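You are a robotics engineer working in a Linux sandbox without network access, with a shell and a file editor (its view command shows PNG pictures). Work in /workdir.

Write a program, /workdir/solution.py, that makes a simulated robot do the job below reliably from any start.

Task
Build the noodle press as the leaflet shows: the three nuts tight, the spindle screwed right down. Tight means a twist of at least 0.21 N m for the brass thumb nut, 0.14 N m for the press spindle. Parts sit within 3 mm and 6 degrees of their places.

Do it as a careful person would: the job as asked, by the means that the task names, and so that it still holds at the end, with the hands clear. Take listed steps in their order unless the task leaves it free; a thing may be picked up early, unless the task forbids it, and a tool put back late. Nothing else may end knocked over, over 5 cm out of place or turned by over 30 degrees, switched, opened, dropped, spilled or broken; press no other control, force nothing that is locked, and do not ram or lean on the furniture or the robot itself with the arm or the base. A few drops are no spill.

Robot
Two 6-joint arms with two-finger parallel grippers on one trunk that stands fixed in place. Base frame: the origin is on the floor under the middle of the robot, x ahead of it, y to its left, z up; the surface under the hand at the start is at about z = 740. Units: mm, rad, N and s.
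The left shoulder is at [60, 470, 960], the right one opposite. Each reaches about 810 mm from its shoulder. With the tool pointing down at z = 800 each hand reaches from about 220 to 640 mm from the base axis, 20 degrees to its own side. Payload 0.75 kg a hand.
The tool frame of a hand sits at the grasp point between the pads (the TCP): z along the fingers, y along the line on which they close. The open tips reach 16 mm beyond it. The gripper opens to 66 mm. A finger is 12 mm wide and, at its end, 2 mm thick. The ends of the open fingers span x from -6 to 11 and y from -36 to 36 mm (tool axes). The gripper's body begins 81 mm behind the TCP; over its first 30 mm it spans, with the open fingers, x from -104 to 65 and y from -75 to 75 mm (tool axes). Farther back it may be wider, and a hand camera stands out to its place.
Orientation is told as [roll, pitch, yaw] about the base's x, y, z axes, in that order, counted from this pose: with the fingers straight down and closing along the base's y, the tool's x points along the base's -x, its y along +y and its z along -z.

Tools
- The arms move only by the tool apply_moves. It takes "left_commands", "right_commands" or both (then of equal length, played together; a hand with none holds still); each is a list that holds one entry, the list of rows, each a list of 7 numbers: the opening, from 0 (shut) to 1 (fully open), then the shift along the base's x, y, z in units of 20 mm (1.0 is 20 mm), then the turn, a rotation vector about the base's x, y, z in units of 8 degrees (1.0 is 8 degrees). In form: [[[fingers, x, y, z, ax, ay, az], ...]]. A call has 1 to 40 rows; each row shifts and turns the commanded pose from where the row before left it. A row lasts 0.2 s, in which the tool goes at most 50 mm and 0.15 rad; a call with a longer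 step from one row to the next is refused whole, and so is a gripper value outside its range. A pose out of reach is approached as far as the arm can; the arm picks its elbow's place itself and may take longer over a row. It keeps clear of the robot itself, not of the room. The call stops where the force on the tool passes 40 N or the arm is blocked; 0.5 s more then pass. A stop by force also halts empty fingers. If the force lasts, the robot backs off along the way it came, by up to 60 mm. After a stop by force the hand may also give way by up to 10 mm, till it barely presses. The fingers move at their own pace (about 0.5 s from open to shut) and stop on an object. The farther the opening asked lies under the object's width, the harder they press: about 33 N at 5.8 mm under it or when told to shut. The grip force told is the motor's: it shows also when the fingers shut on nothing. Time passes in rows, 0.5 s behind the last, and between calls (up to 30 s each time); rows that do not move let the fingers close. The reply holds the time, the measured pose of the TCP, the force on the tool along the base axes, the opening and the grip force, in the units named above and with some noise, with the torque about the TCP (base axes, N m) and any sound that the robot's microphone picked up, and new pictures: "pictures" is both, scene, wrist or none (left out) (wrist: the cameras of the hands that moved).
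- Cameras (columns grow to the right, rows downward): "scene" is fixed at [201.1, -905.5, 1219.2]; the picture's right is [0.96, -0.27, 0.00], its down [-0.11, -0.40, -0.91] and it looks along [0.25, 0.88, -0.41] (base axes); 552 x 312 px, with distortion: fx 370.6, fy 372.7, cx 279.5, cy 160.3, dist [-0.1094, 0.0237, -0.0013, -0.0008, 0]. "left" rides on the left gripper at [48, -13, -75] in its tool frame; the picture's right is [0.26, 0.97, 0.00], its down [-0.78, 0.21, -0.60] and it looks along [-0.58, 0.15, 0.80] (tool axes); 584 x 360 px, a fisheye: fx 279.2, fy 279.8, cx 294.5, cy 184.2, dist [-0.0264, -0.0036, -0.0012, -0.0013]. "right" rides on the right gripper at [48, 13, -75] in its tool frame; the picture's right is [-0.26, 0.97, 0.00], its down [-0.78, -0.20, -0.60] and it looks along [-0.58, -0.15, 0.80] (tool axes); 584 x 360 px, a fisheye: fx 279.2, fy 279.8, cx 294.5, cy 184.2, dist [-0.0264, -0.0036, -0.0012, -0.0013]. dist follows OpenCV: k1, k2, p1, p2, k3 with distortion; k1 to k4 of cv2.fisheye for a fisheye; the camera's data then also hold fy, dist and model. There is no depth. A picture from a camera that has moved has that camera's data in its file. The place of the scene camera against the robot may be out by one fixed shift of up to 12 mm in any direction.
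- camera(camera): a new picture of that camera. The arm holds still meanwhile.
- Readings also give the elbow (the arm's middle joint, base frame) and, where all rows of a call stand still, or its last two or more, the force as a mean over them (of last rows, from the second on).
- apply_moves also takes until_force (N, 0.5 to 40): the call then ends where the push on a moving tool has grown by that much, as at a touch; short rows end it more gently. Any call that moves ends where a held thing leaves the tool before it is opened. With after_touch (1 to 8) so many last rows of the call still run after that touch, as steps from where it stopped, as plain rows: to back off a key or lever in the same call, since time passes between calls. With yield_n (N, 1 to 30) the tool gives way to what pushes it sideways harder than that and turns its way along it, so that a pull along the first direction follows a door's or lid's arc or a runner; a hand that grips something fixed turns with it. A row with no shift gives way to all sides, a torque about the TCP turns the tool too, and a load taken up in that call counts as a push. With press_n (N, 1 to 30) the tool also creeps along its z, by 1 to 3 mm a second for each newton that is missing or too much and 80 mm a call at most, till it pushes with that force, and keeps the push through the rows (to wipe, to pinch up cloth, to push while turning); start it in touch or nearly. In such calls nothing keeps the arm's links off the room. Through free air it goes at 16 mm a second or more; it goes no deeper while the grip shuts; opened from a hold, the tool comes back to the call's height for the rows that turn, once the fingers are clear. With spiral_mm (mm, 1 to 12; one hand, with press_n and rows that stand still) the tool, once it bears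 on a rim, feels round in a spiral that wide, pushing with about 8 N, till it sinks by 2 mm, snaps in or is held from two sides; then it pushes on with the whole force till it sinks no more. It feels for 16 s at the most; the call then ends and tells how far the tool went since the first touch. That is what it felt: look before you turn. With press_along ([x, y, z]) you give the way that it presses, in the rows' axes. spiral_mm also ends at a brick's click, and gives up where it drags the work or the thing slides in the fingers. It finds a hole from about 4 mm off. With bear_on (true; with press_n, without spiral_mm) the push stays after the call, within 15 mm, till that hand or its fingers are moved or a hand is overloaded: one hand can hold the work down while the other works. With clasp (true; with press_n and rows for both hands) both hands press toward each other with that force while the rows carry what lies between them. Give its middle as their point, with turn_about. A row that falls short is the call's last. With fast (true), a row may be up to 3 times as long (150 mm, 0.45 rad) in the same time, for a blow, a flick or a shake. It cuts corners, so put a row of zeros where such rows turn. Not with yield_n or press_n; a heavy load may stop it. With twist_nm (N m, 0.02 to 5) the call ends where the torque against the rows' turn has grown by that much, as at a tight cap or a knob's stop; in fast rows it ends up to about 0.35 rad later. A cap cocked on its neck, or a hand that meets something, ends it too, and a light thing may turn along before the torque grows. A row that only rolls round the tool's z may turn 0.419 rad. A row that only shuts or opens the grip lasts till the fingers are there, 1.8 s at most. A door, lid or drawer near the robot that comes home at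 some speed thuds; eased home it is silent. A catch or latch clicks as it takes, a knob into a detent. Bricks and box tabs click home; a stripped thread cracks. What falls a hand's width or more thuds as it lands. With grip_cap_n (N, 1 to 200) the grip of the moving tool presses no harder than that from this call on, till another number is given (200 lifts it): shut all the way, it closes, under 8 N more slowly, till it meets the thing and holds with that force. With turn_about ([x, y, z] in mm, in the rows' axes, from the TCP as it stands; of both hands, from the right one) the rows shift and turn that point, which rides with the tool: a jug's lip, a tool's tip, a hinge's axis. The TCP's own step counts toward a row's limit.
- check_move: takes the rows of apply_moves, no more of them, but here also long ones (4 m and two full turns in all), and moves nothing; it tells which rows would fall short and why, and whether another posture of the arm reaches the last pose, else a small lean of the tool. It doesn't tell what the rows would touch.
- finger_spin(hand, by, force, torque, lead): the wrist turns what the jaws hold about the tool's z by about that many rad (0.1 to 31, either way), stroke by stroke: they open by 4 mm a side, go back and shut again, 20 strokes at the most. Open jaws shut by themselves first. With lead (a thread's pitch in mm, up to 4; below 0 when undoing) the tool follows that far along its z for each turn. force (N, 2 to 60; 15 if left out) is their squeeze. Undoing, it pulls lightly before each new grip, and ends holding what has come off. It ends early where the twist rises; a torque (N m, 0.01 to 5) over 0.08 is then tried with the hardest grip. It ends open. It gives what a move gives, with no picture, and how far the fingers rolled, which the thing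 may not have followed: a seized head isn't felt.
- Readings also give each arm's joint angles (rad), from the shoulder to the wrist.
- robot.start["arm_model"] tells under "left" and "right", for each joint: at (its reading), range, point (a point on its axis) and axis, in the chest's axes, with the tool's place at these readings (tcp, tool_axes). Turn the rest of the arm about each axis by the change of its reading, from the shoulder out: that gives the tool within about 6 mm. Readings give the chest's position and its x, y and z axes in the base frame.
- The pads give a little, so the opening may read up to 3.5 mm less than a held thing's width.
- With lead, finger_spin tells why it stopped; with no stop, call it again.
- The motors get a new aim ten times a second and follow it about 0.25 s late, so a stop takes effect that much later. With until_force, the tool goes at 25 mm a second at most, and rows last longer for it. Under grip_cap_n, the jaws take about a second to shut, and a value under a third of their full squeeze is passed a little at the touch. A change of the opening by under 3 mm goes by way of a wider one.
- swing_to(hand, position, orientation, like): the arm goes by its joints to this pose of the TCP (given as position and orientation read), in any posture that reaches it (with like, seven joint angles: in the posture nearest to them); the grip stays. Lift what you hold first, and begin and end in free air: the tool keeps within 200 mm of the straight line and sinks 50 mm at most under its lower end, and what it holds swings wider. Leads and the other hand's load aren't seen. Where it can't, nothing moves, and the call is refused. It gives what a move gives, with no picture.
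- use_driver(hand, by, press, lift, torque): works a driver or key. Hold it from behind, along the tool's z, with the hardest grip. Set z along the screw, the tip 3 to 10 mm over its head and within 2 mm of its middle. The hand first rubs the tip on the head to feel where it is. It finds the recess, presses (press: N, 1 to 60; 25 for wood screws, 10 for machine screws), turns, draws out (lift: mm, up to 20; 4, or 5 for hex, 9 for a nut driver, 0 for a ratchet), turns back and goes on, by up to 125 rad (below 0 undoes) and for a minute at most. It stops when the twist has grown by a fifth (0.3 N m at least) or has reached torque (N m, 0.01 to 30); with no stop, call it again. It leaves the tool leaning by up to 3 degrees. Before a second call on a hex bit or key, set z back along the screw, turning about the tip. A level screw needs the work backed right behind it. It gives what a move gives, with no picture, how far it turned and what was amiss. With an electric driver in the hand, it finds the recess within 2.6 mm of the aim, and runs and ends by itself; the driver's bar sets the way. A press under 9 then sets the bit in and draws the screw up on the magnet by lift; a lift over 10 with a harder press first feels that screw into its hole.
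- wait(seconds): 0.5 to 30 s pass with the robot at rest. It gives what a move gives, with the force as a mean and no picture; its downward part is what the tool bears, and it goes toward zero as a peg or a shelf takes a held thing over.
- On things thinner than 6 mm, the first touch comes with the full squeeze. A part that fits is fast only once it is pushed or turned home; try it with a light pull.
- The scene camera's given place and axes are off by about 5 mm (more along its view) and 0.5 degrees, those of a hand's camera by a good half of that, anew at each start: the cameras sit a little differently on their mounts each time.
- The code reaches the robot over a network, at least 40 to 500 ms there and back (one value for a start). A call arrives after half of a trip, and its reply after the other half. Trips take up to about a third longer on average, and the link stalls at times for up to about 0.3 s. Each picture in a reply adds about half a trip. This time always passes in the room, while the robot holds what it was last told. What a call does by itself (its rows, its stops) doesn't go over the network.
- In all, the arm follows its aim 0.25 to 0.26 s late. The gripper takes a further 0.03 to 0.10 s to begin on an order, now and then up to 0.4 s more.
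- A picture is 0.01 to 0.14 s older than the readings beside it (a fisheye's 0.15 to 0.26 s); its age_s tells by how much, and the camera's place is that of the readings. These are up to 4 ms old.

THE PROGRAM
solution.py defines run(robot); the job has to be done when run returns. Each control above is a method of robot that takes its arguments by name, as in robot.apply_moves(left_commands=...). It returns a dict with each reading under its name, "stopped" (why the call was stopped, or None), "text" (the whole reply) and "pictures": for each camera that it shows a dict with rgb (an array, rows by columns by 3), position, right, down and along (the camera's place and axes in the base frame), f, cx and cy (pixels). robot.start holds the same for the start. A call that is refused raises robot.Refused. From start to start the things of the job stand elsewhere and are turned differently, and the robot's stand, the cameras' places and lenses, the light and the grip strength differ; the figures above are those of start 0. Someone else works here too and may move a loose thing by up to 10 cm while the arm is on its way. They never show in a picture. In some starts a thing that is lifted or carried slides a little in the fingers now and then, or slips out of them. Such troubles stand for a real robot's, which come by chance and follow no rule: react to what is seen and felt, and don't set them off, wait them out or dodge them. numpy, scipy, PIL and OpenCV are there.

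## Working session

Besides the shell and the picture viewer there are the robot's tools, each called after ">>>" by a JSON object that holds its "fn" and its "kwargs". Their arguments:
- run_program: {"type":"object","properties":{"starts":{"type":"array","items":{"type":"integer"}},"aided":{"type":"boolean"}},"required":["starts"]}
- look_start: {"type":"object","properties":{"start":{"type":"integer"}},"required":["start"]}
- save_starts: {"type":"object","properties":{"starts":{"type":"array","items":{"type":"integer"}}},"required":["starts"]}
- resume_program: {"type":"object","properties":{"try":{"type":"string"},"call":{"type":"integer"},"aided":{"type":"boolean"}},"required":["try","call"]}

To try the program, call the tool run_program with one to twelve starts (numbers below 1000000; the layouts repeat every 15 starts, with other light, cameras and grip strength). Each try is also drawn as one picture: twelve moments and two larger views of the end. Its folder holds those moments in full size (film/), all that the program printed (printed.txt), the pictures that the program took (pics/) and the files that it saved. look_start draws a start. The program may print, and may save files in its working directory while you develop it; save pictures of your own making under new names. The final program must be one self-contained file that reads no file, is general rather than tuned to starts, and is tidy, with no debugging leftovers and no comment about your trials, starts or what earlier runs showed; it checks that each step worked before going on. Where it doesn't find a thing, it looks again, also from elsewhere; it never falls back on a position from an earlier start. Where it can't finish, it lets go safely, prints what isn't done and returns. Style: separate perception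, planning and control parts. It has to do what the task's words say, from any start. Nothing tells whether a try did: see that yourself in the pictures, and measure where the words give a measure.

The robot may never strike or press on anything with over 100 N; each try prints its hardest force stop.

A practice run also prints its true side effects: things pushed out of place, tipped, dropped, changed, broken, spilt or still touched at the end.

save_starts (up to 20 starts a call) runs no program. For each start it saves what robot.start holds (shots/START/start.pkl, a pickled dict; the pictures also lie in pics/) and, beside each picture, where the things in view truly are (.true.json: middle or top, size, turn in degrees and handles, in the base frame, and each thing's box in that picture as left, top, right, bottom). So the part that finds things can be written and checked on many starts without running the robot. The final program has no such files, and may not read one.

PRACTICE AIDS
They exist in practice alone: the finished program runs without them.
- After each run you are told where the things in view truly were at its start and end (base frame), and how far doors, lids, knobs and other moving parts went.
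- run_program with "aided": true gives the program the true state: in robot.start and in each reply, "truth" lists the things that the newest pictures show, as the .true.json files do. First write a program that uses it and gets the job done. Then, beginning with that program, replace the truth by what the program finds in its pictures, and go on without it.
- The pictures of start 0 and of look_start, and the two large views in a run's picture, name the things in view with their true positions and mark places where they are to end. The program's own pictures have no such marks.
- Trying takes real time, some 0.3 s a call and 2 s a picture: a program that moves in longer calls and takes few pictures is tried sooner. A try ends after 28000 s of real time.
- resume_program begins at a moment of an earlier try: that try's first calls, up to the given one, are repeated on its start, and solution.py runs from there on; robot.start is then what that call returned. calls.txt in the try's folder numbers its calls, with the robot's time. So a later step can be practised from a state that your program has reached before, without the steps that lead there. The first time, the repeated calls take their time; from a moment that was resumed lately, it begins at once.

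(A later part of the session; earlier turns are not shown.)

```bash
cd /workdir && sed -n 300,440p src/40_planning.py; cat src/42_drag.py
```

```text
            room = min(room, shape.clearance(shifted(tool, Z * drop), cloud))
            if room < 1.5:
                break
            best = min(best, (cost + tightness(room, 9.0) + 0.03 * drop, Put(T, drop, key)), key=lambda pair: pair[0])
        return best

    def put(self, hand, part, grip, step, seats):
        """The best way to bring a part in a given grip to one of the seats."""
        cloud = self.scene.cloud(without=[part])
        return cheapest(self.puts(hand, part.kind, grip, step, seats), lambda option: self.judge_put(hand, part, grip, step, *option, cloud))

    def carry(self, part, step, seats, bound=DEAREST, ignore=()):
        """The best way to take a part to one of the seats in one grip."""
        cloud = self.scene.cloud(without=[part, *ignore])
        near = [cloud[length(cloud[:, :2] - p[:2]) < 340] for p in (part.middle, np.mean([T[:3, 3] for T in seats.values()], 0))]
        options = []
        for hand, grip in itertools.product(HANDS, GRIPS[part.kind]):
            takes = self.takes(hand, part, grip) if length(part.middle - SHOULDER[hand]) < 830 else ()
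            puts = self.puts(hand, part.kind, grip, step, seats) if takes else ()
            if puts:
                least = min(cost for cost, _ in takes) + min(cost for cost, _ in puts)
                doubt = 1.2 * self.failures[part.kind, hand, grip.lean]
                options.append((grip.cost + doubt + least, (hand, grip, takes, puts, least)))

        def judge(option):
            hand, grip, takes, puts, least = option
            taking, take = cheapest(takes, lambda T: self.judge_take(part, grip, T, near[0]), bound)
            putting, put = cheapest(puts, lambda choice: self.judge_put(hand, part, grip, step, *choice, near[1]), bound - taking)
            return taking + putting - least, Carry(hand, part, grip, take, put, step)

        return cheapest(options, judge, bound)

    def free_spots(self, part, hands, keep_clear=(), count=4, lying=False):
        """Poses, best first, at which a part can be set on flat ground within reach of the hands."""
        scene, kind = self.scene, part.kind
        radius = kind.reach if lying else kind.radius
        base = min(radius, 42.0)
        points = Plan(10, scene.low + (base + 25, 120), scene.high - 120).at(0).reshape(-1, 3)
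        flat = on_boards(scene.boards, points, -base - 4) | ~on_boards(scene.boards, points, radius + 8)
        obstacles = np.vstack([scene.cloud(without=[part])[:, :2], *keep_clear])
        room = cKDTree(obstacles).query(points[:, :2])[0] - (base + radius) / 2
        cost = np.where(flat & (room > 16), (np.maximum(0, 65 - room) / 28) ** 2, np.inf) + length(points - scene.foot.middle * [1, 1, 0]) / 400
        for hand in hands:
            distance = length(points[:, :2] - SHOULDER[hand][:2])
            cost += (np.maximum(0, distance - 520) / 70) ** 2 + (np.maximum(0, 330 - distance) / 40) ** 2
        spots = []
        while len(spots) < count and cost.min() < 25:
            best = points[cost.argmin()]
            T = resting(kind, rot_z(heading(best - SHOULDER[hands[0]])) @ rot_y(-math.radians(kind.rests[-1]))) if lying else np.eye(4)
            spots.append(shifted(T, best + Z * ground_under(scene.boards, best)))
            cost[length(points - best) < 45] = np.inf
        return spots

    def move_aside(self, parts, keep_clear):
        """A carry that takes one of the parts to free ground; one that lies may stay lying."""
        user = nearest_hand(self.scene.foot.middle)
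        options = [(rank / 2 + 4 * lying + (hand != user), (part, spot))
                   for part in parts for lying in {False, tilt_of(part.T) > 0.7} for hand in HANDS
                   for rank, spot in enumerate(self.free_spots(part, [hand], [keep_clear], 3, lying))]
        return cheapest(options, lambda option: self.carry(option[0], SET_DOWN, {0: option[1]}))[1]

    def way_to(self, part, step, seats):
        """The cost of getting a part to a seat, and the first carry: straight there, or to a spot for a new grip."""
        best = self.carry(part, step, seats)
        surcharge = 3.0 + 6.0 * (part.kind is SPINDLE)
        if best[0] > surcharge + 2:
            for spot in self.free_spots(part, [nearest_hand(part.middle), nearest_hand(self.scene.foot.middle)]):
                first, carry = self.carry(part, SET_DOWN, {0: spot}, bound=min(DEAREST, best[0] - surcharge))
                if carry:
                    moved = Thing(part.kind, carry.put.T)
                    second = self.carry(moved, step, seats, bound=min(DEAREST, best[0] - surcharge - first), ignore=[part])[0]
                    best = min(best, (first + second + surcharge, carry), key=lambda pair: pair[0])
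        return best

    def spot_for_load(self, hand, part, grip):
        """A pose on free ground for a part that is already held."""
        around = self.scene.foot.middle[:2] + np.vstack([circle(60) * radius for radius in (60, 120, 170)])[:, :2]
        spots = [(rank, spot) for rank, spot in enumerate(sum((self.free_spots(part, [hand], [around], 4, lying) for lying in (False, True)), []))]
        put = cheapest(spots, lambda spot: self.put(hand, part, grip, SET_DOWN, {0: spot}))[1]
        if put is None:
            raise Setback("no place to set the %s down" % part.kind.name)
        return put.T

    def turning_pose(self, part, thread, hands=HANDS):
        """The hand and the upright tool pose at which a stroke on a nut or the spindle begins."""
        options = []
        for hand, T in itertools.product(hands, alike_poses(SPINDLE, part.T, part.kind.spokes)):
            tool = pose(swing(T[:3, 2], Z) @ T[:3, :3] @ rot_z(np.pi / 2) @ TOOL_DOWN, carried(T, Z * thread.tcp))
            q, above = (self.calibrations[hand].joints(shifted(tool, Z * rise)) for rise in (0, 32))
            if above is not None and above[2] > 0.3 and SIDE[hand] * q[5] < ROLL_LIMIT:
                options.append((-SIDE[hand] * q[5] - 8 * q[2], hand, tool))
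        if not options:
            raise Setback("the %s lies out of reach" % part.kind.name)
        return min(options, key=lambda option: option[0])[1:]

    def check_room(self, hand, part, grip, step, T):
        """Makes sure that the hand still fits over the press after its load has swung."""
        if self.judge_put(hand, part, grip, step, T, 0, self.scene.cloud(without=[part]))[1] is None:
            raise Setback("the %s has swung too far in the fingers" % part.kind.name)

    def next_seats(self):
        """The step and the pose of each seat that is to be filled next."""
        open_steps = [step for step in STEPS if self.open_seats(step)]
        return [(step, T) for step in open_steps[:1] for T in self.open_seats(step).values()]

    def likely_places(self):
        """Where on the foot the next parts may sit or have stuck: their kind, seat and heights above it."""
        back = inverse(self.scene.foot.T)
        return [(step.kind, back @ T, np.arange(-6, min(step.entry - step.rest, 80) + 7, 14)) for step, T in self.next_seats()]

    def open_seats(self, step):
        """The poses of the step's seats that are still empty, by their number."""
        seats = {key: self.seat_pose(step, key) for key in range(len(step.seats))}
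        return {key: T for key, T in seats.items() if not any(length(p.T[:2, 3] - T[:2, 3]) < 30 for p in self.scene.mounted(step.kind))}

    def seat_pose(self, step, key):
        foot = self.scene.foot
        T = foot.T @ pose(p=step.seats[key][:3, 3] + Z * step.rest)
        for guide in self.scene.mounted(step.guide):
            T = shifted(T, (guide.middle - carried(foot.T, Z * (guide.middle - foot.T[:3, 3])[2])) * [1, 1, 0])
        return T

    def next_carry(self, step):
        """The carry that gets on best with a step."""
        seats, parts = self.open_seats(step), [part for part in self.scene.loose if part.kind is step.kind]
        options = [(0.0, part) for part in parts]
        cost, carry = cheapest(options, lambda part: self.carry(part, step, seats), 3.0)
        if carry is None:
            cost, carry = cheapest(options, lambda part: self.way_to(part, step, seats))
        for part in parts:
            around = [other for other in self.scene.loose if other is not part and length(other.middle - part.middle) < 110]
            ground = part.middle[:2] + grid(span(90, 15), span(90, 15))
            carry = carry or self.move_aside([part], ground) or self.move_aside([p for p in around if p.kind is not SPINDLE], ground)
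        if carry is None:
            raise Setback("no way to take the %s to its place" % step.kind.name)
        return carry


# ======================================================================================
# Planning: drawing the foot near enough for an upright hand to turn the nuts and the spindle
# ======================================================================================

NUT_REACH, SPINDLE_REACH = 570.0, 559.0
FOOT_GYRATION, DRAG_LAG = 60.0, 50.0
Drag = collections.namedtuple("Drag", "hand rod tool shift track")


def overreach(centres, yaws, margin=0.0):
    """How far beyond an upright hand's reach the worst of the nuts and the spindle is, for poses of the foot."""
    def distance(points):
        return np.min([length(points - SHOULDER[hand][:2]) for hand in HANDS], 0)

    angles = np.add.outer([heading(spoke[:3, 0]) for spoke in SPOKES], yaws)
    rods = centres + ROD_CIRCLE * np.stack([np.cos(angles), np.sin(angles)], -1)
    return np.maximum(0, np.maximum(distance(rods).max(0) - NUT_REACH, distance(centres) - SPINDLE_REACH) + margin)


def trailed(centre, pin, shifts, count=12):
    """The tracks of the foot's centre, and how far it turns, when a rod is moved by each of the shifts."""
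    angles, tracks = np.full(len(shifts), heading(pin - centre)), []
    for done in np.arange(1, count + 1) / count:
        angles = angles + ROD_CIRCLE * (np.cos(angles) * shifts[:, 1] - np.sin(angles) * shifts[:, 0]) / count / (ROD_CIRCLE ** 2 + FOOT_GYRATION ** 2)
        tracks.append(pin + done * shifts - ROD_CIRCLE * np.stack([np.cos(angles), np.sin(angles)], 1))
    return np.stack(tracks, 1), angles - heading(pin - centre)


def board_gap(boards, points):
    local = [abs(carried(inverse(board.T), points @ np.eye(2, 3))[..., :2]) - BOARD_HALF for board in boards]
    return np.min([length(np.maximum(p, 0)) for p in local], 0)


def next_drag(planner, farthest=np.inf):
    """The pull at a rod that brings the foot best within reach; None if it is, and no farther than that from either arm."""
    scene = planner.scene
    centre, yaw = scene.foot.T[:2, 3], heading(scene.foot.T[:3, 0])
    if overreach(centre, yaw) == 0 and all(length(centre - SHOULDER[hand][:2]) < farthest for hand in HANDS):
        return None
    shifts, options = grid(np.arange(-200, 41, 8), span(96, 8)), []
    for index, rod in enumerate(RODS):
        tracks, turns = trailed(centre, (scene.foot.T @ rod)[:2, 3], shifts)
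        ends, gaps = tracks[:, -1], board_gap(scene.boards, tracks) - FOOT_RADIUS
        cost = 0.25 * overreach(ends, yaw + turns, 10.0) + 0.01 * length(shifts)
        cost += sum((np.maximum(0, length(ends - SHOULDER[hand][:2]) - 560) / 80) ** 2 for hand in HANDS)
        cost += 0.5 * np.maximum(0, min(12, board_gap(scene.boards, centre) - FOOT_RADIUS) - gaps.min(1))
        cost += 0.2 * np.maximum(0, scene.low[0] + FOOT_RADIUS + 20 - ends[:, 0])
        options += [(cost[i], (index, np.r_[shifts[i], 0], np.vstack([centre, tracks[i]]))) for i in np.argsort(cost)[:12]]
    cloud = scene.cloud(without=scene.loose)

    def judge(option):
        index, shift, track = option
        pin = scene.foot.T @ RODS[index]
        stack = [part.skin for part in scene.foot.riders if part.kind is not NUT]
        tips = max([TABLE_Z + 85] + [points[length(points[:, :2] - pin[:2, 3]) < 16, 2].max(initial=0) + 4 for points in stack])
        holds = []
        for hand, grip, T in itertools.product(HANDS, grips_at((0, 0, 0), Y, 8, [6], leans=LEANS[:7]), alike_poses(CUP, upright(pin, tips), 0)):
            tool = T @ grip.tool
            cost = planner.effort(hand, tool, shifted(tool, Z * (TABLE_Z + ROD_TOP + 20 - tips))) + 1.5 * (1 - (unit(shift) @ tool[:3, 1]) ** 2)
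            if cost < np.inf:
                holds.append((cost + planner.effort(hand, shifted(tool, shift + DRAG_LAG * unit(shift)), shifted(tool, shift + Z * 90)), (hand, tool)))
        return cheapest(holds, lambda hold: (tightness(hand_shape(50).clearance(hold[1], cloud)), Drag(hold[0], index, hold[1], shift, track)))

    drag = cheapest(options, judge)[1]
    if drag is None:
        raise Setback("no way to draw the foot nearer")
    return drag


def swept_ground(drag):
    """Points on the ground that the foot passes over."""
    return (drag.track[:, None] + np.vstack([circle(48) * r for r in (FOOT_RADIUS, 60, 25)])[:, :2]).reshape(-1, 2)


def clearing_carry(planner, drag):
    """A carry that takes a loose part out of the foot's way, or None if the way is free."""
    ground = swept_ground(drag)
    tree = cKDTree(ground)
    blocking = [part for part in planner.scene.loose if tree.query(part.skin[:, :2])[0].min() < 18 and part.skin[:, 2].min() < BOARD_Z - 3]
    if not blocking:
        return None
    carry = planner.move_aside(blocking, ground)
    if carry is None:
        raise Setback("no way to clear the foot's way")
    return carry
```

```bash
cd /workdir && cat src/20_models.py src/30_view.py
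```

```text
# ======================================================================================
# The things of the job: their shapes, and where they are
# ======================================================================================

TABLE_Z, BOARD_Z = 740.0, 750.0
INSET, OUTSET = 0.2, 0.05
OUTWARDS = np.vstack([circle(12) + 2 * Z, circle(12) - 2 * Z])


def cone_span(start, way, radii, z, near, far):
    """The stretch of each ray, within near and far, that lies inside a cone about the z axis."""
    flare = (radii[1] - radii[0]) / (z[1] - z[0])
    radius, growth = radii[0] + flare * (start[:, 2] - z[0]), flare * way[:, 2]
    a = way[:, 0] ** 2 + way[:, 1] ** 2 - growth ** 2 + 1e-12
    b = start[:, 0] * way[:, 0] + start[:, 1] * way[:, 1] - radius * growth
    square = b * b - a * (start[:, 0] ** 2 + start[:, 1] ** 2 - radius ** 2)
    root = np.sqrt(np.maximum(square, 0))
    first, second = (-b - root) / a, (-b + root) / a
    enter = np.where((a > 0) | (growth > 0), first, -np.inf)
    leave = np.where((a > 0) | (growth <= 0), second, np.inf)
    return np.maximum(enter, near), np.where(square < 0, -np.inf, np.minimum(leave, far))


def steps_between(a, b, spacing, least=1):
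    count = max(least, int(round(float(length(np.atleast_1d(np.subtract(b, a)))) / spacing)))
    return a + np.multiply.outer((np.arange(count) + 0.5) / count, np.subtract(b, a))


def ring(radius, z, spacing):
    return circle(max(8, int(TURN * radius / spacing))) * radius + [0, 0, z]


class Tube:
    """A cylinder or cone about its own z axis, with a bore that ends at `floor`."""

    def __init__(self, radius, z, bore=0.0, floor=None, at=np.eye(4), ends=(0, 1)):
        self.radii, self.bores, self.z = np.ones(2) * radius, np.ones(2) * bore, z
        self.bore_z = (z[0] if floor is None else floor, z[1])
        self.at, self.back, self.ends = at, inverse(at), ends
        self.middle = carried(at, Z * np.mean(z))

    def edges(self, eye, spacing):
        eye = carried(self.back, eye)
        rims = [(r[i], z[i]) for r, z in ((self.radii, self.z), (self.bores, self.bore_z)) for i in self.ends if r[i]]
        points = [ring(r, z, spacing) for r, z in rims]
        tangents = [p[:, [1, 0, 2]] * [-1 / r, 1 / r, 0] for p, (r, _) in zip(points, rims)]
        height = self.z[1] - self.z[0]
        cosine = (self.radii[0] + (self.radii[1] - self.radii[0]) / height * (eye[2] - self.z[0])) / (length(eye[:2]) + 1e-9)
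        if abs(cosine) < 1:
            along = max(spacing, spacing * length(eye) / (length(eye[:2]) + 1e-9))
            for side in (1, -1) if height > along / 2 else ():
                angle = heading(eye) + side * math.acos(cosine)
                low, high = (np.array([r * math.cos(angle), r * math.sin(angle), z]) for r, z in zip(self.radii, self.z))
                points.append(steps_between(low, high, along))
                tangents.append(np.tile(unit(high - low), (len(points[-1]), 1)))
        return carried(self.at, np.vstack(points + [np.zeros((0, 3))])), np.vstack(tangents + [np.zeros((0, 3))]) @ self.at[:3, :3].T

    def hides(self, points, eye):
        start = carried(self.back, points)
        way = carried(self.back, eye) - start
        low, high = ((z - start[:, 2]) / (way[:, 2] + 1e-12) for z in (self.z[0] - OUTSET, self.z[1] + OUTSET))
        near, far = np.maximum(np.minimum(low, high), 0), np.minimum(np.maximum(low, high), 1)
        near, far = cone_span(start, way, self.radii - INSET, self.z, near, far)
        if not self.bores[1]:
            return far > near
        enter, leave = cone_span(start, way, self.bores + INSET, self.bore_z, near, far)
        lowest = start[:, 2] + np.minimum(near * way[:, 2], far * way[:, 2])
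        floored = lowest < self.bore_z[0] - INSET if self.bore_z[0] > self.z[0] else False
        return (far > near) & ((enter > near) | (leave < far) | floored)

    def skin(self, spacing):
        walls = [(self.radii, self.z)] + [(self.bores, self.bore_z)] * int(self.bores[1] > 10)
        rings = [rz for r, z in walls for rz in np.linspace((r[0], z[0]), (r[1], z[1]), 2 + int((z[1] - z[0]) / spacing))]
        faces = [(self.bores[0] * (self.bore_z[0] == self.z[0]), self.radii[0], self.z[0] - 0.1), (self.bores[1], self.radii[1], self.z[1] + 0.1)]
        rings += [(r, z) for inner, outer, z in faces for r in steps_between(inner, outer, spacing)]
        return carried(self.at, np.vstack([ring(r, z, spacing) for r, z in rings]))


class Block:
    """A box; its edges count only along the given axes."""

    def __init__(self, low, high, at=np.eye(4), axes=(0,)):
        self.low, self.high = np.array(low, float), np.array(high, float)
        self.at, self.back, self.axes = at, inverse(at), axes
        self.middle = carried(at, (self.low + self.high) / 2)

    def edges(self, eye, spacing):
        corners = grid(*zip(self.low, self.high))
        lines = [(c, axis) for axis in self.axes for c in corners if c[axis] == self.low[axis]]
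        points = [steps_between(c, c + np.eye(3)[axis] * (self.high - self.low), spacing) for c, axis in lines]
        tangents = [np.tile(self.at[:3, axis], (len(p), 1)) for p, (_, axis) in zip(points, lines)]
        return carried(self.at, np.vstack(points)), np.vstack(tangents)

    def hides(self, points, eye):
        start = carried(self.back, points)
        way = carried(self.back, eye) - start + 1e-12
        margin = np.array([INSET, INSET, -OUTSET])
        a, b = (self.low + margin - start) / way, (self.high - margin - start) / way
        return np.minimum(np.maximum(a, b).min(1), 1) > np.maximum(np.minimum(a, b).max(1), 0)

    def skin(self, spacing):
        low, high = self.low - 0.1 * Z, self.high + 0.1 * Z
        points = grid(*(np.linspace(a, b, 2 + int((b - a) / spacing)) for a, b in zip(low, high)))
        return carried(self.at, points[((points == low) | (points == high)).any(1)])


class Kind:
    """A sort of thing: its solids about the middle of its underside, and its symmetry.

    `spokes` tells how often it repeats about its axis (0: it is round), `either_way` that both ends are alike,
    and `rests` at which tilts (degrees) it can lie on a table.
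    """

    def __init__(self, name, solids, colour, count=1, spokes=0, either_way=False, rests=(0,), grain=3.5):
        self.name, self.solids, self.colour, self.count, self.rests = name, solids, colour, count, rests
        self.spokes, self.either_way = spokes, either_way
        skins = [solid.skin(grain) for solid in solids]
        self.skin, self.pieces = np.vstack(skins), [skin[np.unique((skin @ OUTWARDS.T).argmax(0))] for skin in skins]
        self.hull = self.skin[ConvexHull(self.skin).vertices]
        self.height, self.radius = self.skin[:, 2].max() - 0.1, length(self.skin[:, :2]).max()
        self.middle = Z * self.height / 2
        self.reach = length(self.skin - self.middle).max()

    def edges(self, eye, angle):
        """Points on the edges, about that angle apart as seen from the eye, and their tangents."""
        points, tangents = zip(*(solid.edges(eye, angle * max(60.0, length(solid.middle - eye))) for solid in self.solids))
        return np.vstack(points), np.vstack(tangents)

    def hides(self, points, eye):
        return np.any([solid.hides(points, eye) for solid in self.solids], 0)


ROD_CIRCLE, ROD_TOP, FOOT_RADIUS, FOOT_HEIGHT = 70.5, 149.4, 95.0, 13.0
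SPOKES = [pose(rot_z(a)) for a in np.radians([90, 210, 330])]
RODS = [spoke @ pose(p=X * ROD_CIRCLE) for spoke in SPOKES]

FOOT = Kind("press foot", [Tube(FOOT_RADIUS, (0, FOOT_HEIGHT)), Tube(38.2, (FOOT_HEIGHT + 0.1, 15), 35.7, ends=(1,))]
            + [Tube(4, (FOOT_HEIGHT + 0.1, 95), at=rod, ends=(0,)) for rod in RODS]
            + [Tube(4, (95, 147.3), at=rod, ends=()) for rod in RODS]
            + [Tube(3.25, (147.4, ROD_TOP), at=rod, ends=(1,)) for rod in RODS], "dark", spokes=3, grain=5)
DISH = Kind("catch dish", [Tube((33.9, 44.9), (0, 23), (32.9, 42.3), floor=2.4)], "mirror", rests=(0, 180))
LONG_SLEEVE = Kind("long steel sleeve", [Tube(9.05, (0, 60), 4.6)], "mirror", 3, either_way=True, rests=(0, 90))
HOLDER = Kind("red cup holder", [Tube(39.2, (0, 8), 29.7)] + [Tube(13, (0, 8), 4.7, at=rod) for rod in RODS]
              + [Block((36, -8.8, 0), (63, 8.8, 8), spoke) for spoke in SPOKES], "red", spokes=3, either_way=True)
CUP = Kind("brass cup", [Tube(27.7, (0, 50), 25.4, floor=3), Tube(33.3, (28, 32), 27.65)], "brass", rests=(0, 79, 107, 180))
PISTON = Kind("piston", [Tube(24.55, (0, 12)), Tube(8, (12.1, 62))], "mirror", rests=(0, 108))
SHORT_SLEEVE = Kind("short black sleeve", [Tube(9.05, (0, 45), 4.6)], "dark", 3, either_way=True, rests=(0, 90))
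BRIDGE = Kind("blue bridge", [Tube(15.15, (0, 24), 6.3)] + [Tube(13.1, (0, 9), 4.5, at=rod) for rod in RODS]
              + [Block((11, -8.9, 0), (63, 8.9, 9), spoke) for spoke in SPOKES], "blue", spokes=3, rests=(0, 180))
NUT = Kind("brass thumb nut", [Tube(14.25, (4, 15), 4.15), Tube(9, (0, 3.9), 4.15, ends=(0,))], "brass", 3, rests=(0, 90, 180))
SPINDLE = Kind("press spindle", [Tube(4.8, (0, 15), ends=(0,)), Tube(5.8, (15, 28), ends=()), Tube(10.9, (28, 63)), Tube(10.1, (63.1, 64), ends=(1,)),
                                 Tube(6.5, (-50, 50), at=pose(rot_x(np.pi / 2), Z * 53.6))], "mirror", spokes=2, rests=(0, 86))
PARTS = [DISH, LONG_SLEEVE, HOLDER, CUP, PISTON, SHORT_SLEEVE, BRIDGE, NUT, SPINDLE]
SNUG_PARTS = [LONG_SLEEVE, HOLDER, SHORT_SLEEVE, BRIDGE]

BOARD_HALF = np.array([165.0, 140.0])
BOARD = Kind("parts board", [Block((*-BOARD_HALF, 0), (*BOARD_HALF, BOARD_Z - TABLE_Z), axes=(0, 1))], "wood", spokes=2, grain=30)
PEGS = Kind("pegs", [Tube(3, (10, 22), at=pose(p=p)) for p in grid([-55, -120], [-20, 40, 100], [0])], "wood")
STAND = Kind("spindle stand", [Tube(12, (10, 32), 5.5, at=pose(p=(85, 95, 0)))], "wood")
LEAFLET = Kind("leaflet", [Block((0, -210, -1), (297, 210, 0), pose(rot_y(-1.085)), axes=(0, 1))], "paper", grain=12)
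LEAFLET.pieces = [np.vstack([LEAFLET.skin[::7], grid([0, 140], np.linspace(-210, 210, 9), [0])])]
ROBOT_STAND = Kind("robot's stand", [Block((120, -560, 790), (165, 560, 840))]
                   + [Tube(90, (840, 930), at=pose(p=SHOULDER[hand] * [1, 1, 0])) for hand in HANDS], "dark", grain=15)

FLAT = np.array([1e-4, 1e-4, 0.05, 2.0, 2.0, 0.05])


class Thing:
    """One thing, with its pose. Riders are the parts that have been mounted on it."""

    def __init__(self, kind, T, spread=FLAT):
        self.kind, self.T, self.riders = kind, T, []
        self.expect(spread)

    def expect(self, spread, frame=None):
        """Takes the pose as right within the spread, a twist about the frame's origin in the frame's axes."""
        frame = pose(p=self.T[:3, 3]) if frame is None else frame
        lever = np.block([[np.eye(3), np.zeros((3, 3))], [np.cross(np.eye(3), frame[:3, 3] - self.T[:3, 3]).T, np.eye(3)]])
        self.expected, self.firmness = self.T, np.kron(np.eye(2), frame[:3, :3].T) @ lever / np.array(spread)[:, None]

    def move_to(self, T):
        for rider in self.riders:
            rider.T = T @ inverse(self.T) @ rider.T
        self.T = T

    @property
    def group(self):
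        return [self] + self.riders

    @property
    def middle(self):
        return carried(self.T, self.kind.middle)

    @property
    def skin(self):
        return carried(self.T, self.kind.skin)

    def hides(self, points, eye):
        back = inverse(self.T)
        return self.kind.hides(carried(back, points), carried(back, eye))


# ======================================================================================
# Perception: pictures, and fitting shapes to their edges
# ======================================================================================

def sampled(image, pixels, border=cv2.BORDER_CONSTANT):
    """The image's values at an array of (column, row) pairs."""
    flat = np.asarray(pixels, np.float32).reshape(-1, 2)
    padded = np.resize(flat, (len(flat) // 1024 + 1, 1024, 2)) if len(flat) > 1024 else np.resize(flat, (1, len(flat) + 1, 2))
    values = cv2.remap(image, padded, None, cv2.INTER_LINEAR, borderMode=border)
    return values.reshape(-1, *image.shape[2:])[:len(flat)].reshape(np.shape(pixels)[:-1] + image.shape[2:])


def blurred(image, sigma):
    return cv2.GaussianBlur(image, (0, 0), sigma)


def ramp(values, zero, one):
    return np.clip((values - zero) / (one - zero), 0, 1)


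class View:
    """A picture from a hand's camera. Its twist is the part of its pose that the calibration does not explain."""

    SPREAD = np.array([0.003, 0.003, 0.003, 0.9, 0.9, 0.9])

    def __init__(self, picture, calibration, q, width):
        self.rgb = np.asarray(picture["rgb"])
        self.focus, self.centre = np.array([picture["f"], picture["fy"]]), np.array([picture["cx"], picture["cy"]])
        self.distortion = np.array(picture["dist"])
        self.calibration, self.q, self.width = calibration, q, width
        self.twist = np.zeros(6)
        self.place()

    def place(self):
        self.pose = nudged(self.calibration.tool(self.q) @ self.calibration.mount(), self.twist)
        self.eye = self.pose[:3, 3]

    @property
    def tool(self):
        return self.pose @ inverse(self.calibration.mount())

    def project(self, points, camera=None):
        camera = self.pose if camera is None else camera
        local = (points - camera[:3, 3]) @ camera[:3, :3]
        radius = np.hypot(local[..., 0], local[..., 1]) + 1e-9
        angle = np.arctan2(radius, local[..., 2])
        square, k = np.minimum(angle, 1.4) ** 2, self.distortion
        bent = angle * (1 + square * (k[0] + square * (k[1] + square * (k[2] + square * k[3]))))
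        return local[..., :2] * (bent / radius)[..., None] * self.focus + self.centre

    def slopes(self, points, camera=None):
        """The points' pixels, and how these move per mm along each axis."""
        pixels = self.project(points + np.vstack([np.zeros(3), np.eye(3) * 0.01])[:, None], camera)
        return pixels[0], np.moveaxis(pixels[1:] - pixels[0], 0, -1) / 0.01

    def clear(self):
        """255 where the picture shows the room, 0 on the fingers and beyond the lens's circle."""
        rows, columns = self.rgb.shape[:2]
        mask = np.zeros((rows, columns), np.uint8)
        cv2.circle(mask, (columns // 2, rows // 2), int(0.485 * columns), 255, -1)
        for piece in FINGER_PIECES:
            for corners in on_fingers(piece, self.width):
                points = np.linspace(corners[:, None], corners[None], 7).reshape(-1, 3)
                cv2.fillConvexPoly(mask, cv2.convexHull(self.project(points, self.calibration.mount()).astype(np.int32)), 0)
        return cv2.erode(mask, np.ones((5, 5), np.uint8), borderValue=0)

    def shows(self, pixels):
        return sampled(self.clear, pixels) == 255

    def white(self):
        """The brightness of well-lit ground."""
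        return max(40.0, float(np.percentile(self.rgb[..., 1][self.clear > 0], 80)))

    def smooth(self):
        return blurred(self.rgb.astype(np.float32), 0.6)

    def grain(self):
        """The edges in the picture: their direction as a doubled angle, at a length that saturates with contrast."""
        image = blurred(np.sqrt(self.rgb.astype(np.float32) / self.white + 0.04), 0.9)
        gx, gy = (cv2.Sobel(image, -1, *order) / 8 for order in ((1, 0), (0, 1)))
        xx, yy, xy = (gx * gx).sum(2), (gy * gy).sum(2), (gx * gy).sum(2)
        field = np.stack([xx - yy, 2 * xy], -1) / (xx + yy + 0.022 ** 2)[..., None]
        return field * (self.clear > 0)[..., None]

    def unhidden(self, points, blockers):
        """Which of the points are in the picture, with none of the blockers before them."""
        seen = self.shows(self.project(points))
        rays = unit(points - self.eye)
        for blocker in blockers:
            offset = blocker.middle - self.eye
            near = seen & (offset @ offset - (rays @ offset) ** 2 < blocker.kind.reach ** 2)
            if near.any():
                seen[near] = ~blocker.hides(points[near], self.eye)
        return seen

    def edges(self, thing, blockers=(), spacing=5.0):
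        """Points on the edges of a thing and its snug riders that the picture should show, with their tangents."""
        points, tangents = [], []
        for part in [thing] + [rider for rider in thing.riders if rider.kind in SNUG_PARTS]:
            p, t = part.kind.edges(carried(inverse(part.T), self.eye), spacing / self.focus[0] * (2.5 if part.kind is BOARD else 1))
            points.append(carried(part.T, p))
            tangents.append(t @ part.T[:3, :3].T)
        points, tangents = np.vstack(points), np.vstack(tangents)
        seen = self.unhidden(points, {*thing.group, *blockers})
        return points[seen], tangents[seen]


def edge_normals(slopes, tangents):
    along = unit(np.einsum("nij,nj->ni", slopes, tangents))
    return np.stack([-along[:, 1], along[:, 0]], 1)


def profiles(image, pixels, normals, offsets):
    """The image across each edge point, averaged a little along the edge."""
    line = pixels[:, None] + normals[:, None] * offsets[:, None]
    along = (normals[:, ::-1] * [1, -1])[:, None]
    return sampled(image, np.stack([line - 1.2 * along, line, line + 1.2 * along]), cv2.BORDER_REPLICATE).mean(0)


def nearest_edges(image, pixels, normals, sigma, faint):
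    """How far along its normal each point lies from the likeliest edge near it, and how clear that edge is."""
    offsets = span(max(2, 2.5 * sigma) + 1, 0.5)
    values = profiles(image, pixels, normals, offsets)
    slope = length(values[:, 2:] - values[:, :-2])
    before, here, after = slope[:, :-2], slope[:, 1:-1], slope[:, 2:]
    merit = ((here >= after) & (here > before)) * here / (here + 4 * faint) * np.exp(-0.5 * (offsets[2:-2] / sigma) ** 2)
    best = np.arange(len(pixels)), merit.argmax(1)
    fraction = (before[best] - after[best]) / np.minimum(before[best] - 2 * here[best] + after[best], -1e-6)
    clarity = (merit[best] > 0) * here[best] ** 2 / (here[best] ** 2 + (2 * faint) ** 2)
    return offsets[2:-2][best[1]] + np.clip(fraction / 4, -0.5, 0.5), clarity


def edge_gaps(view, thing, pixels, normals, sigma):
    return nearest_edges(view.smooth, pixels, normals, sigma, 0.02 * view.white)


def adjust(views, things, sigmas, blockers=(), cameras=True, calibrations=(), gaps=edge_gaps):
    """Moves the things, and if wished the cameras and calibrations, till the edges in the views agree with them.

    Each sigma gives one round, in which edges are sought about that many pixels off. Returns the share of each
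    thing's edge points that met an edge, and their number.
    """
    blocks, size = {}, 0
    for owner in [*things, *(views if cameras else ()), *calibrations]:
        blocks[owner] = np.arange(size, size + (15 if owner in calibrations else 6))
        size += len(blocks[owner])
    levers = {view: view.calibration.camera_slopes(view.q) for view in views if view.calibration in blocks}
    for count, sigma in enumerate(sigmas):
        if count % 3 == 0:
            edges = {(view, thing): (*view.edges(thing, blockers), inverse(thing.T)) for view in views for thing in things}
        H, b = np.zeros((size, size)), np.zeros(size)
        met = {thing: np.zeros(2) for thing in things}
        for (view, thing), (points, tangents, back) in edges.items():
            if len(points) < 4:
                continue
            moved = thing.T @ back
            points = carried(moved, points)
            pixels, slopes = view.slopes(points)
            normals = edge_normals(slopes, tangents @ moved[:3, :3].T)
            gap, clarity = gaps(view, thing, pixels, normals, sigma)
            met[thing] += (clarity * np.exp(-0.5 * (gap / 1.2) ** 2)).sum(), len(points)
            weight = clarity / (1 + (gap / (0.6 * sigma)) ** 2) / (0.4 + 0.2 * sigma) ** 2
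            pull = np.einsum("ni,nij->nj", normals, slopes)
            columns = {thing: np.hstack([np.cross(points - thing.T[:3, 3], pull), pull])}
            if cameras:
                columns[view] = -np.hstack([np.cross(points - view.eye, pull), pull])
            if view in levers:
                columns[view.calibration] = columns[view] @ levers[view]
            A, index = np.hstack(list(columns.values())), np.concatenate([blocks[owner] for owner in columns])
            H[np.ix_(index, index)] += A.T @ (A * weight[:, None])
            b[index] += A.T @ (weight * gap)
        for owner, index in blocks.items():
            if owner in things:
                firmness, off = owner.firmness, twist_between(owner.expected, owner.T)
            elif owner in calibrations:
                firmness, off = np.diag(1 / owner.spread), owner.values - owner.expected
            else:
                firmness, off = np.diag(1 / (View.SPREAD * max(1.0, sigma / 3))), owner.twist
            H[np.ix_(index, index)] += firmness.T @ firmness
            b[index] -= firmness.T @ firmness @ off
        step = np.linalg.solve(H, b)
        for thing in things:
            thing.move_to(nudged(thing.T, step[blocks[thing]]))
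        for calibration in calibrations:
            calibration.values = calibration.values + step[blocks[calibration]]
        for view in views if cameras else ():
            view.twist = view.twist + step[blocks[view]]
            view.place()
    return {thing: (hits / (total + 8), total) for thing, (hits, total) in met.items()}


def calibrate_mount(views):
    """Finds how a camera sits on its hand from the outline of the open fingers."""
    view, calibration = views[0], views[0].calibration
    brightest = blurred(np.sort([v.rgb for v in views], 0)[-2].astype(np.float32), 0.6)
    points, tangents = [], []
    for first, second, start, end, count in FINGER_EDGES:
        for a, b in on_fingers(np.array([FINGER_CORNERS[first], FINGER_CORNERS[second]]), view.width):
            points.append(a + np.linspace(start, end, count)[:, None] * (b - a))
            tangents.append(np.tile(unit(b - a), (count, 1)))
    points, tangents = np.vstack(points), np.vstack(tangents)
    fits, firmness = [], calibration.spread[9:] ** -2
    for shift in [np.zeros(3), *grid(*[(-3.5, 3.5)] * 3)]:
        twist = np.r_[0, 0, 0, shift]
        for sigma in (10, 8, 6, 4, 3, 2, 1.5, 1, 1):
            mount = nudged(calibration.told_mount, twist)
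            pixels, slopes = view.slopes(points, mount)
            normals = edge_normals(slopes, tangents)
            gap, clarity = nearest_edges(brightest, pixels, normals, sigma, 8.0)
            weight = clarity / (1 + (gap / sigma) ** 2) / 0.5 ** 2
            pull = np.einsum("ni,nij->nj", normals, slopes)
            A = -np.hstack([np.cross(points - mount[:3, 3], pull), pull])
            twist = twist + np.linalg.solve(A.T @ (A * weight[:, None]) + np.diag(firmness), A.T @ (weight * gap) - firmness * twist)
        fits.append((np.mean(clarity * np.exp(-gap ** 2)), twist))
    quality, twist = max(fits, key=lambda fit: fit[0])
    calibration.values[9:] = calibration.expected[9:] = twist
    calibration.spread[9:] = np.repeat([0.001, 0.15], 3)
    return quality
```

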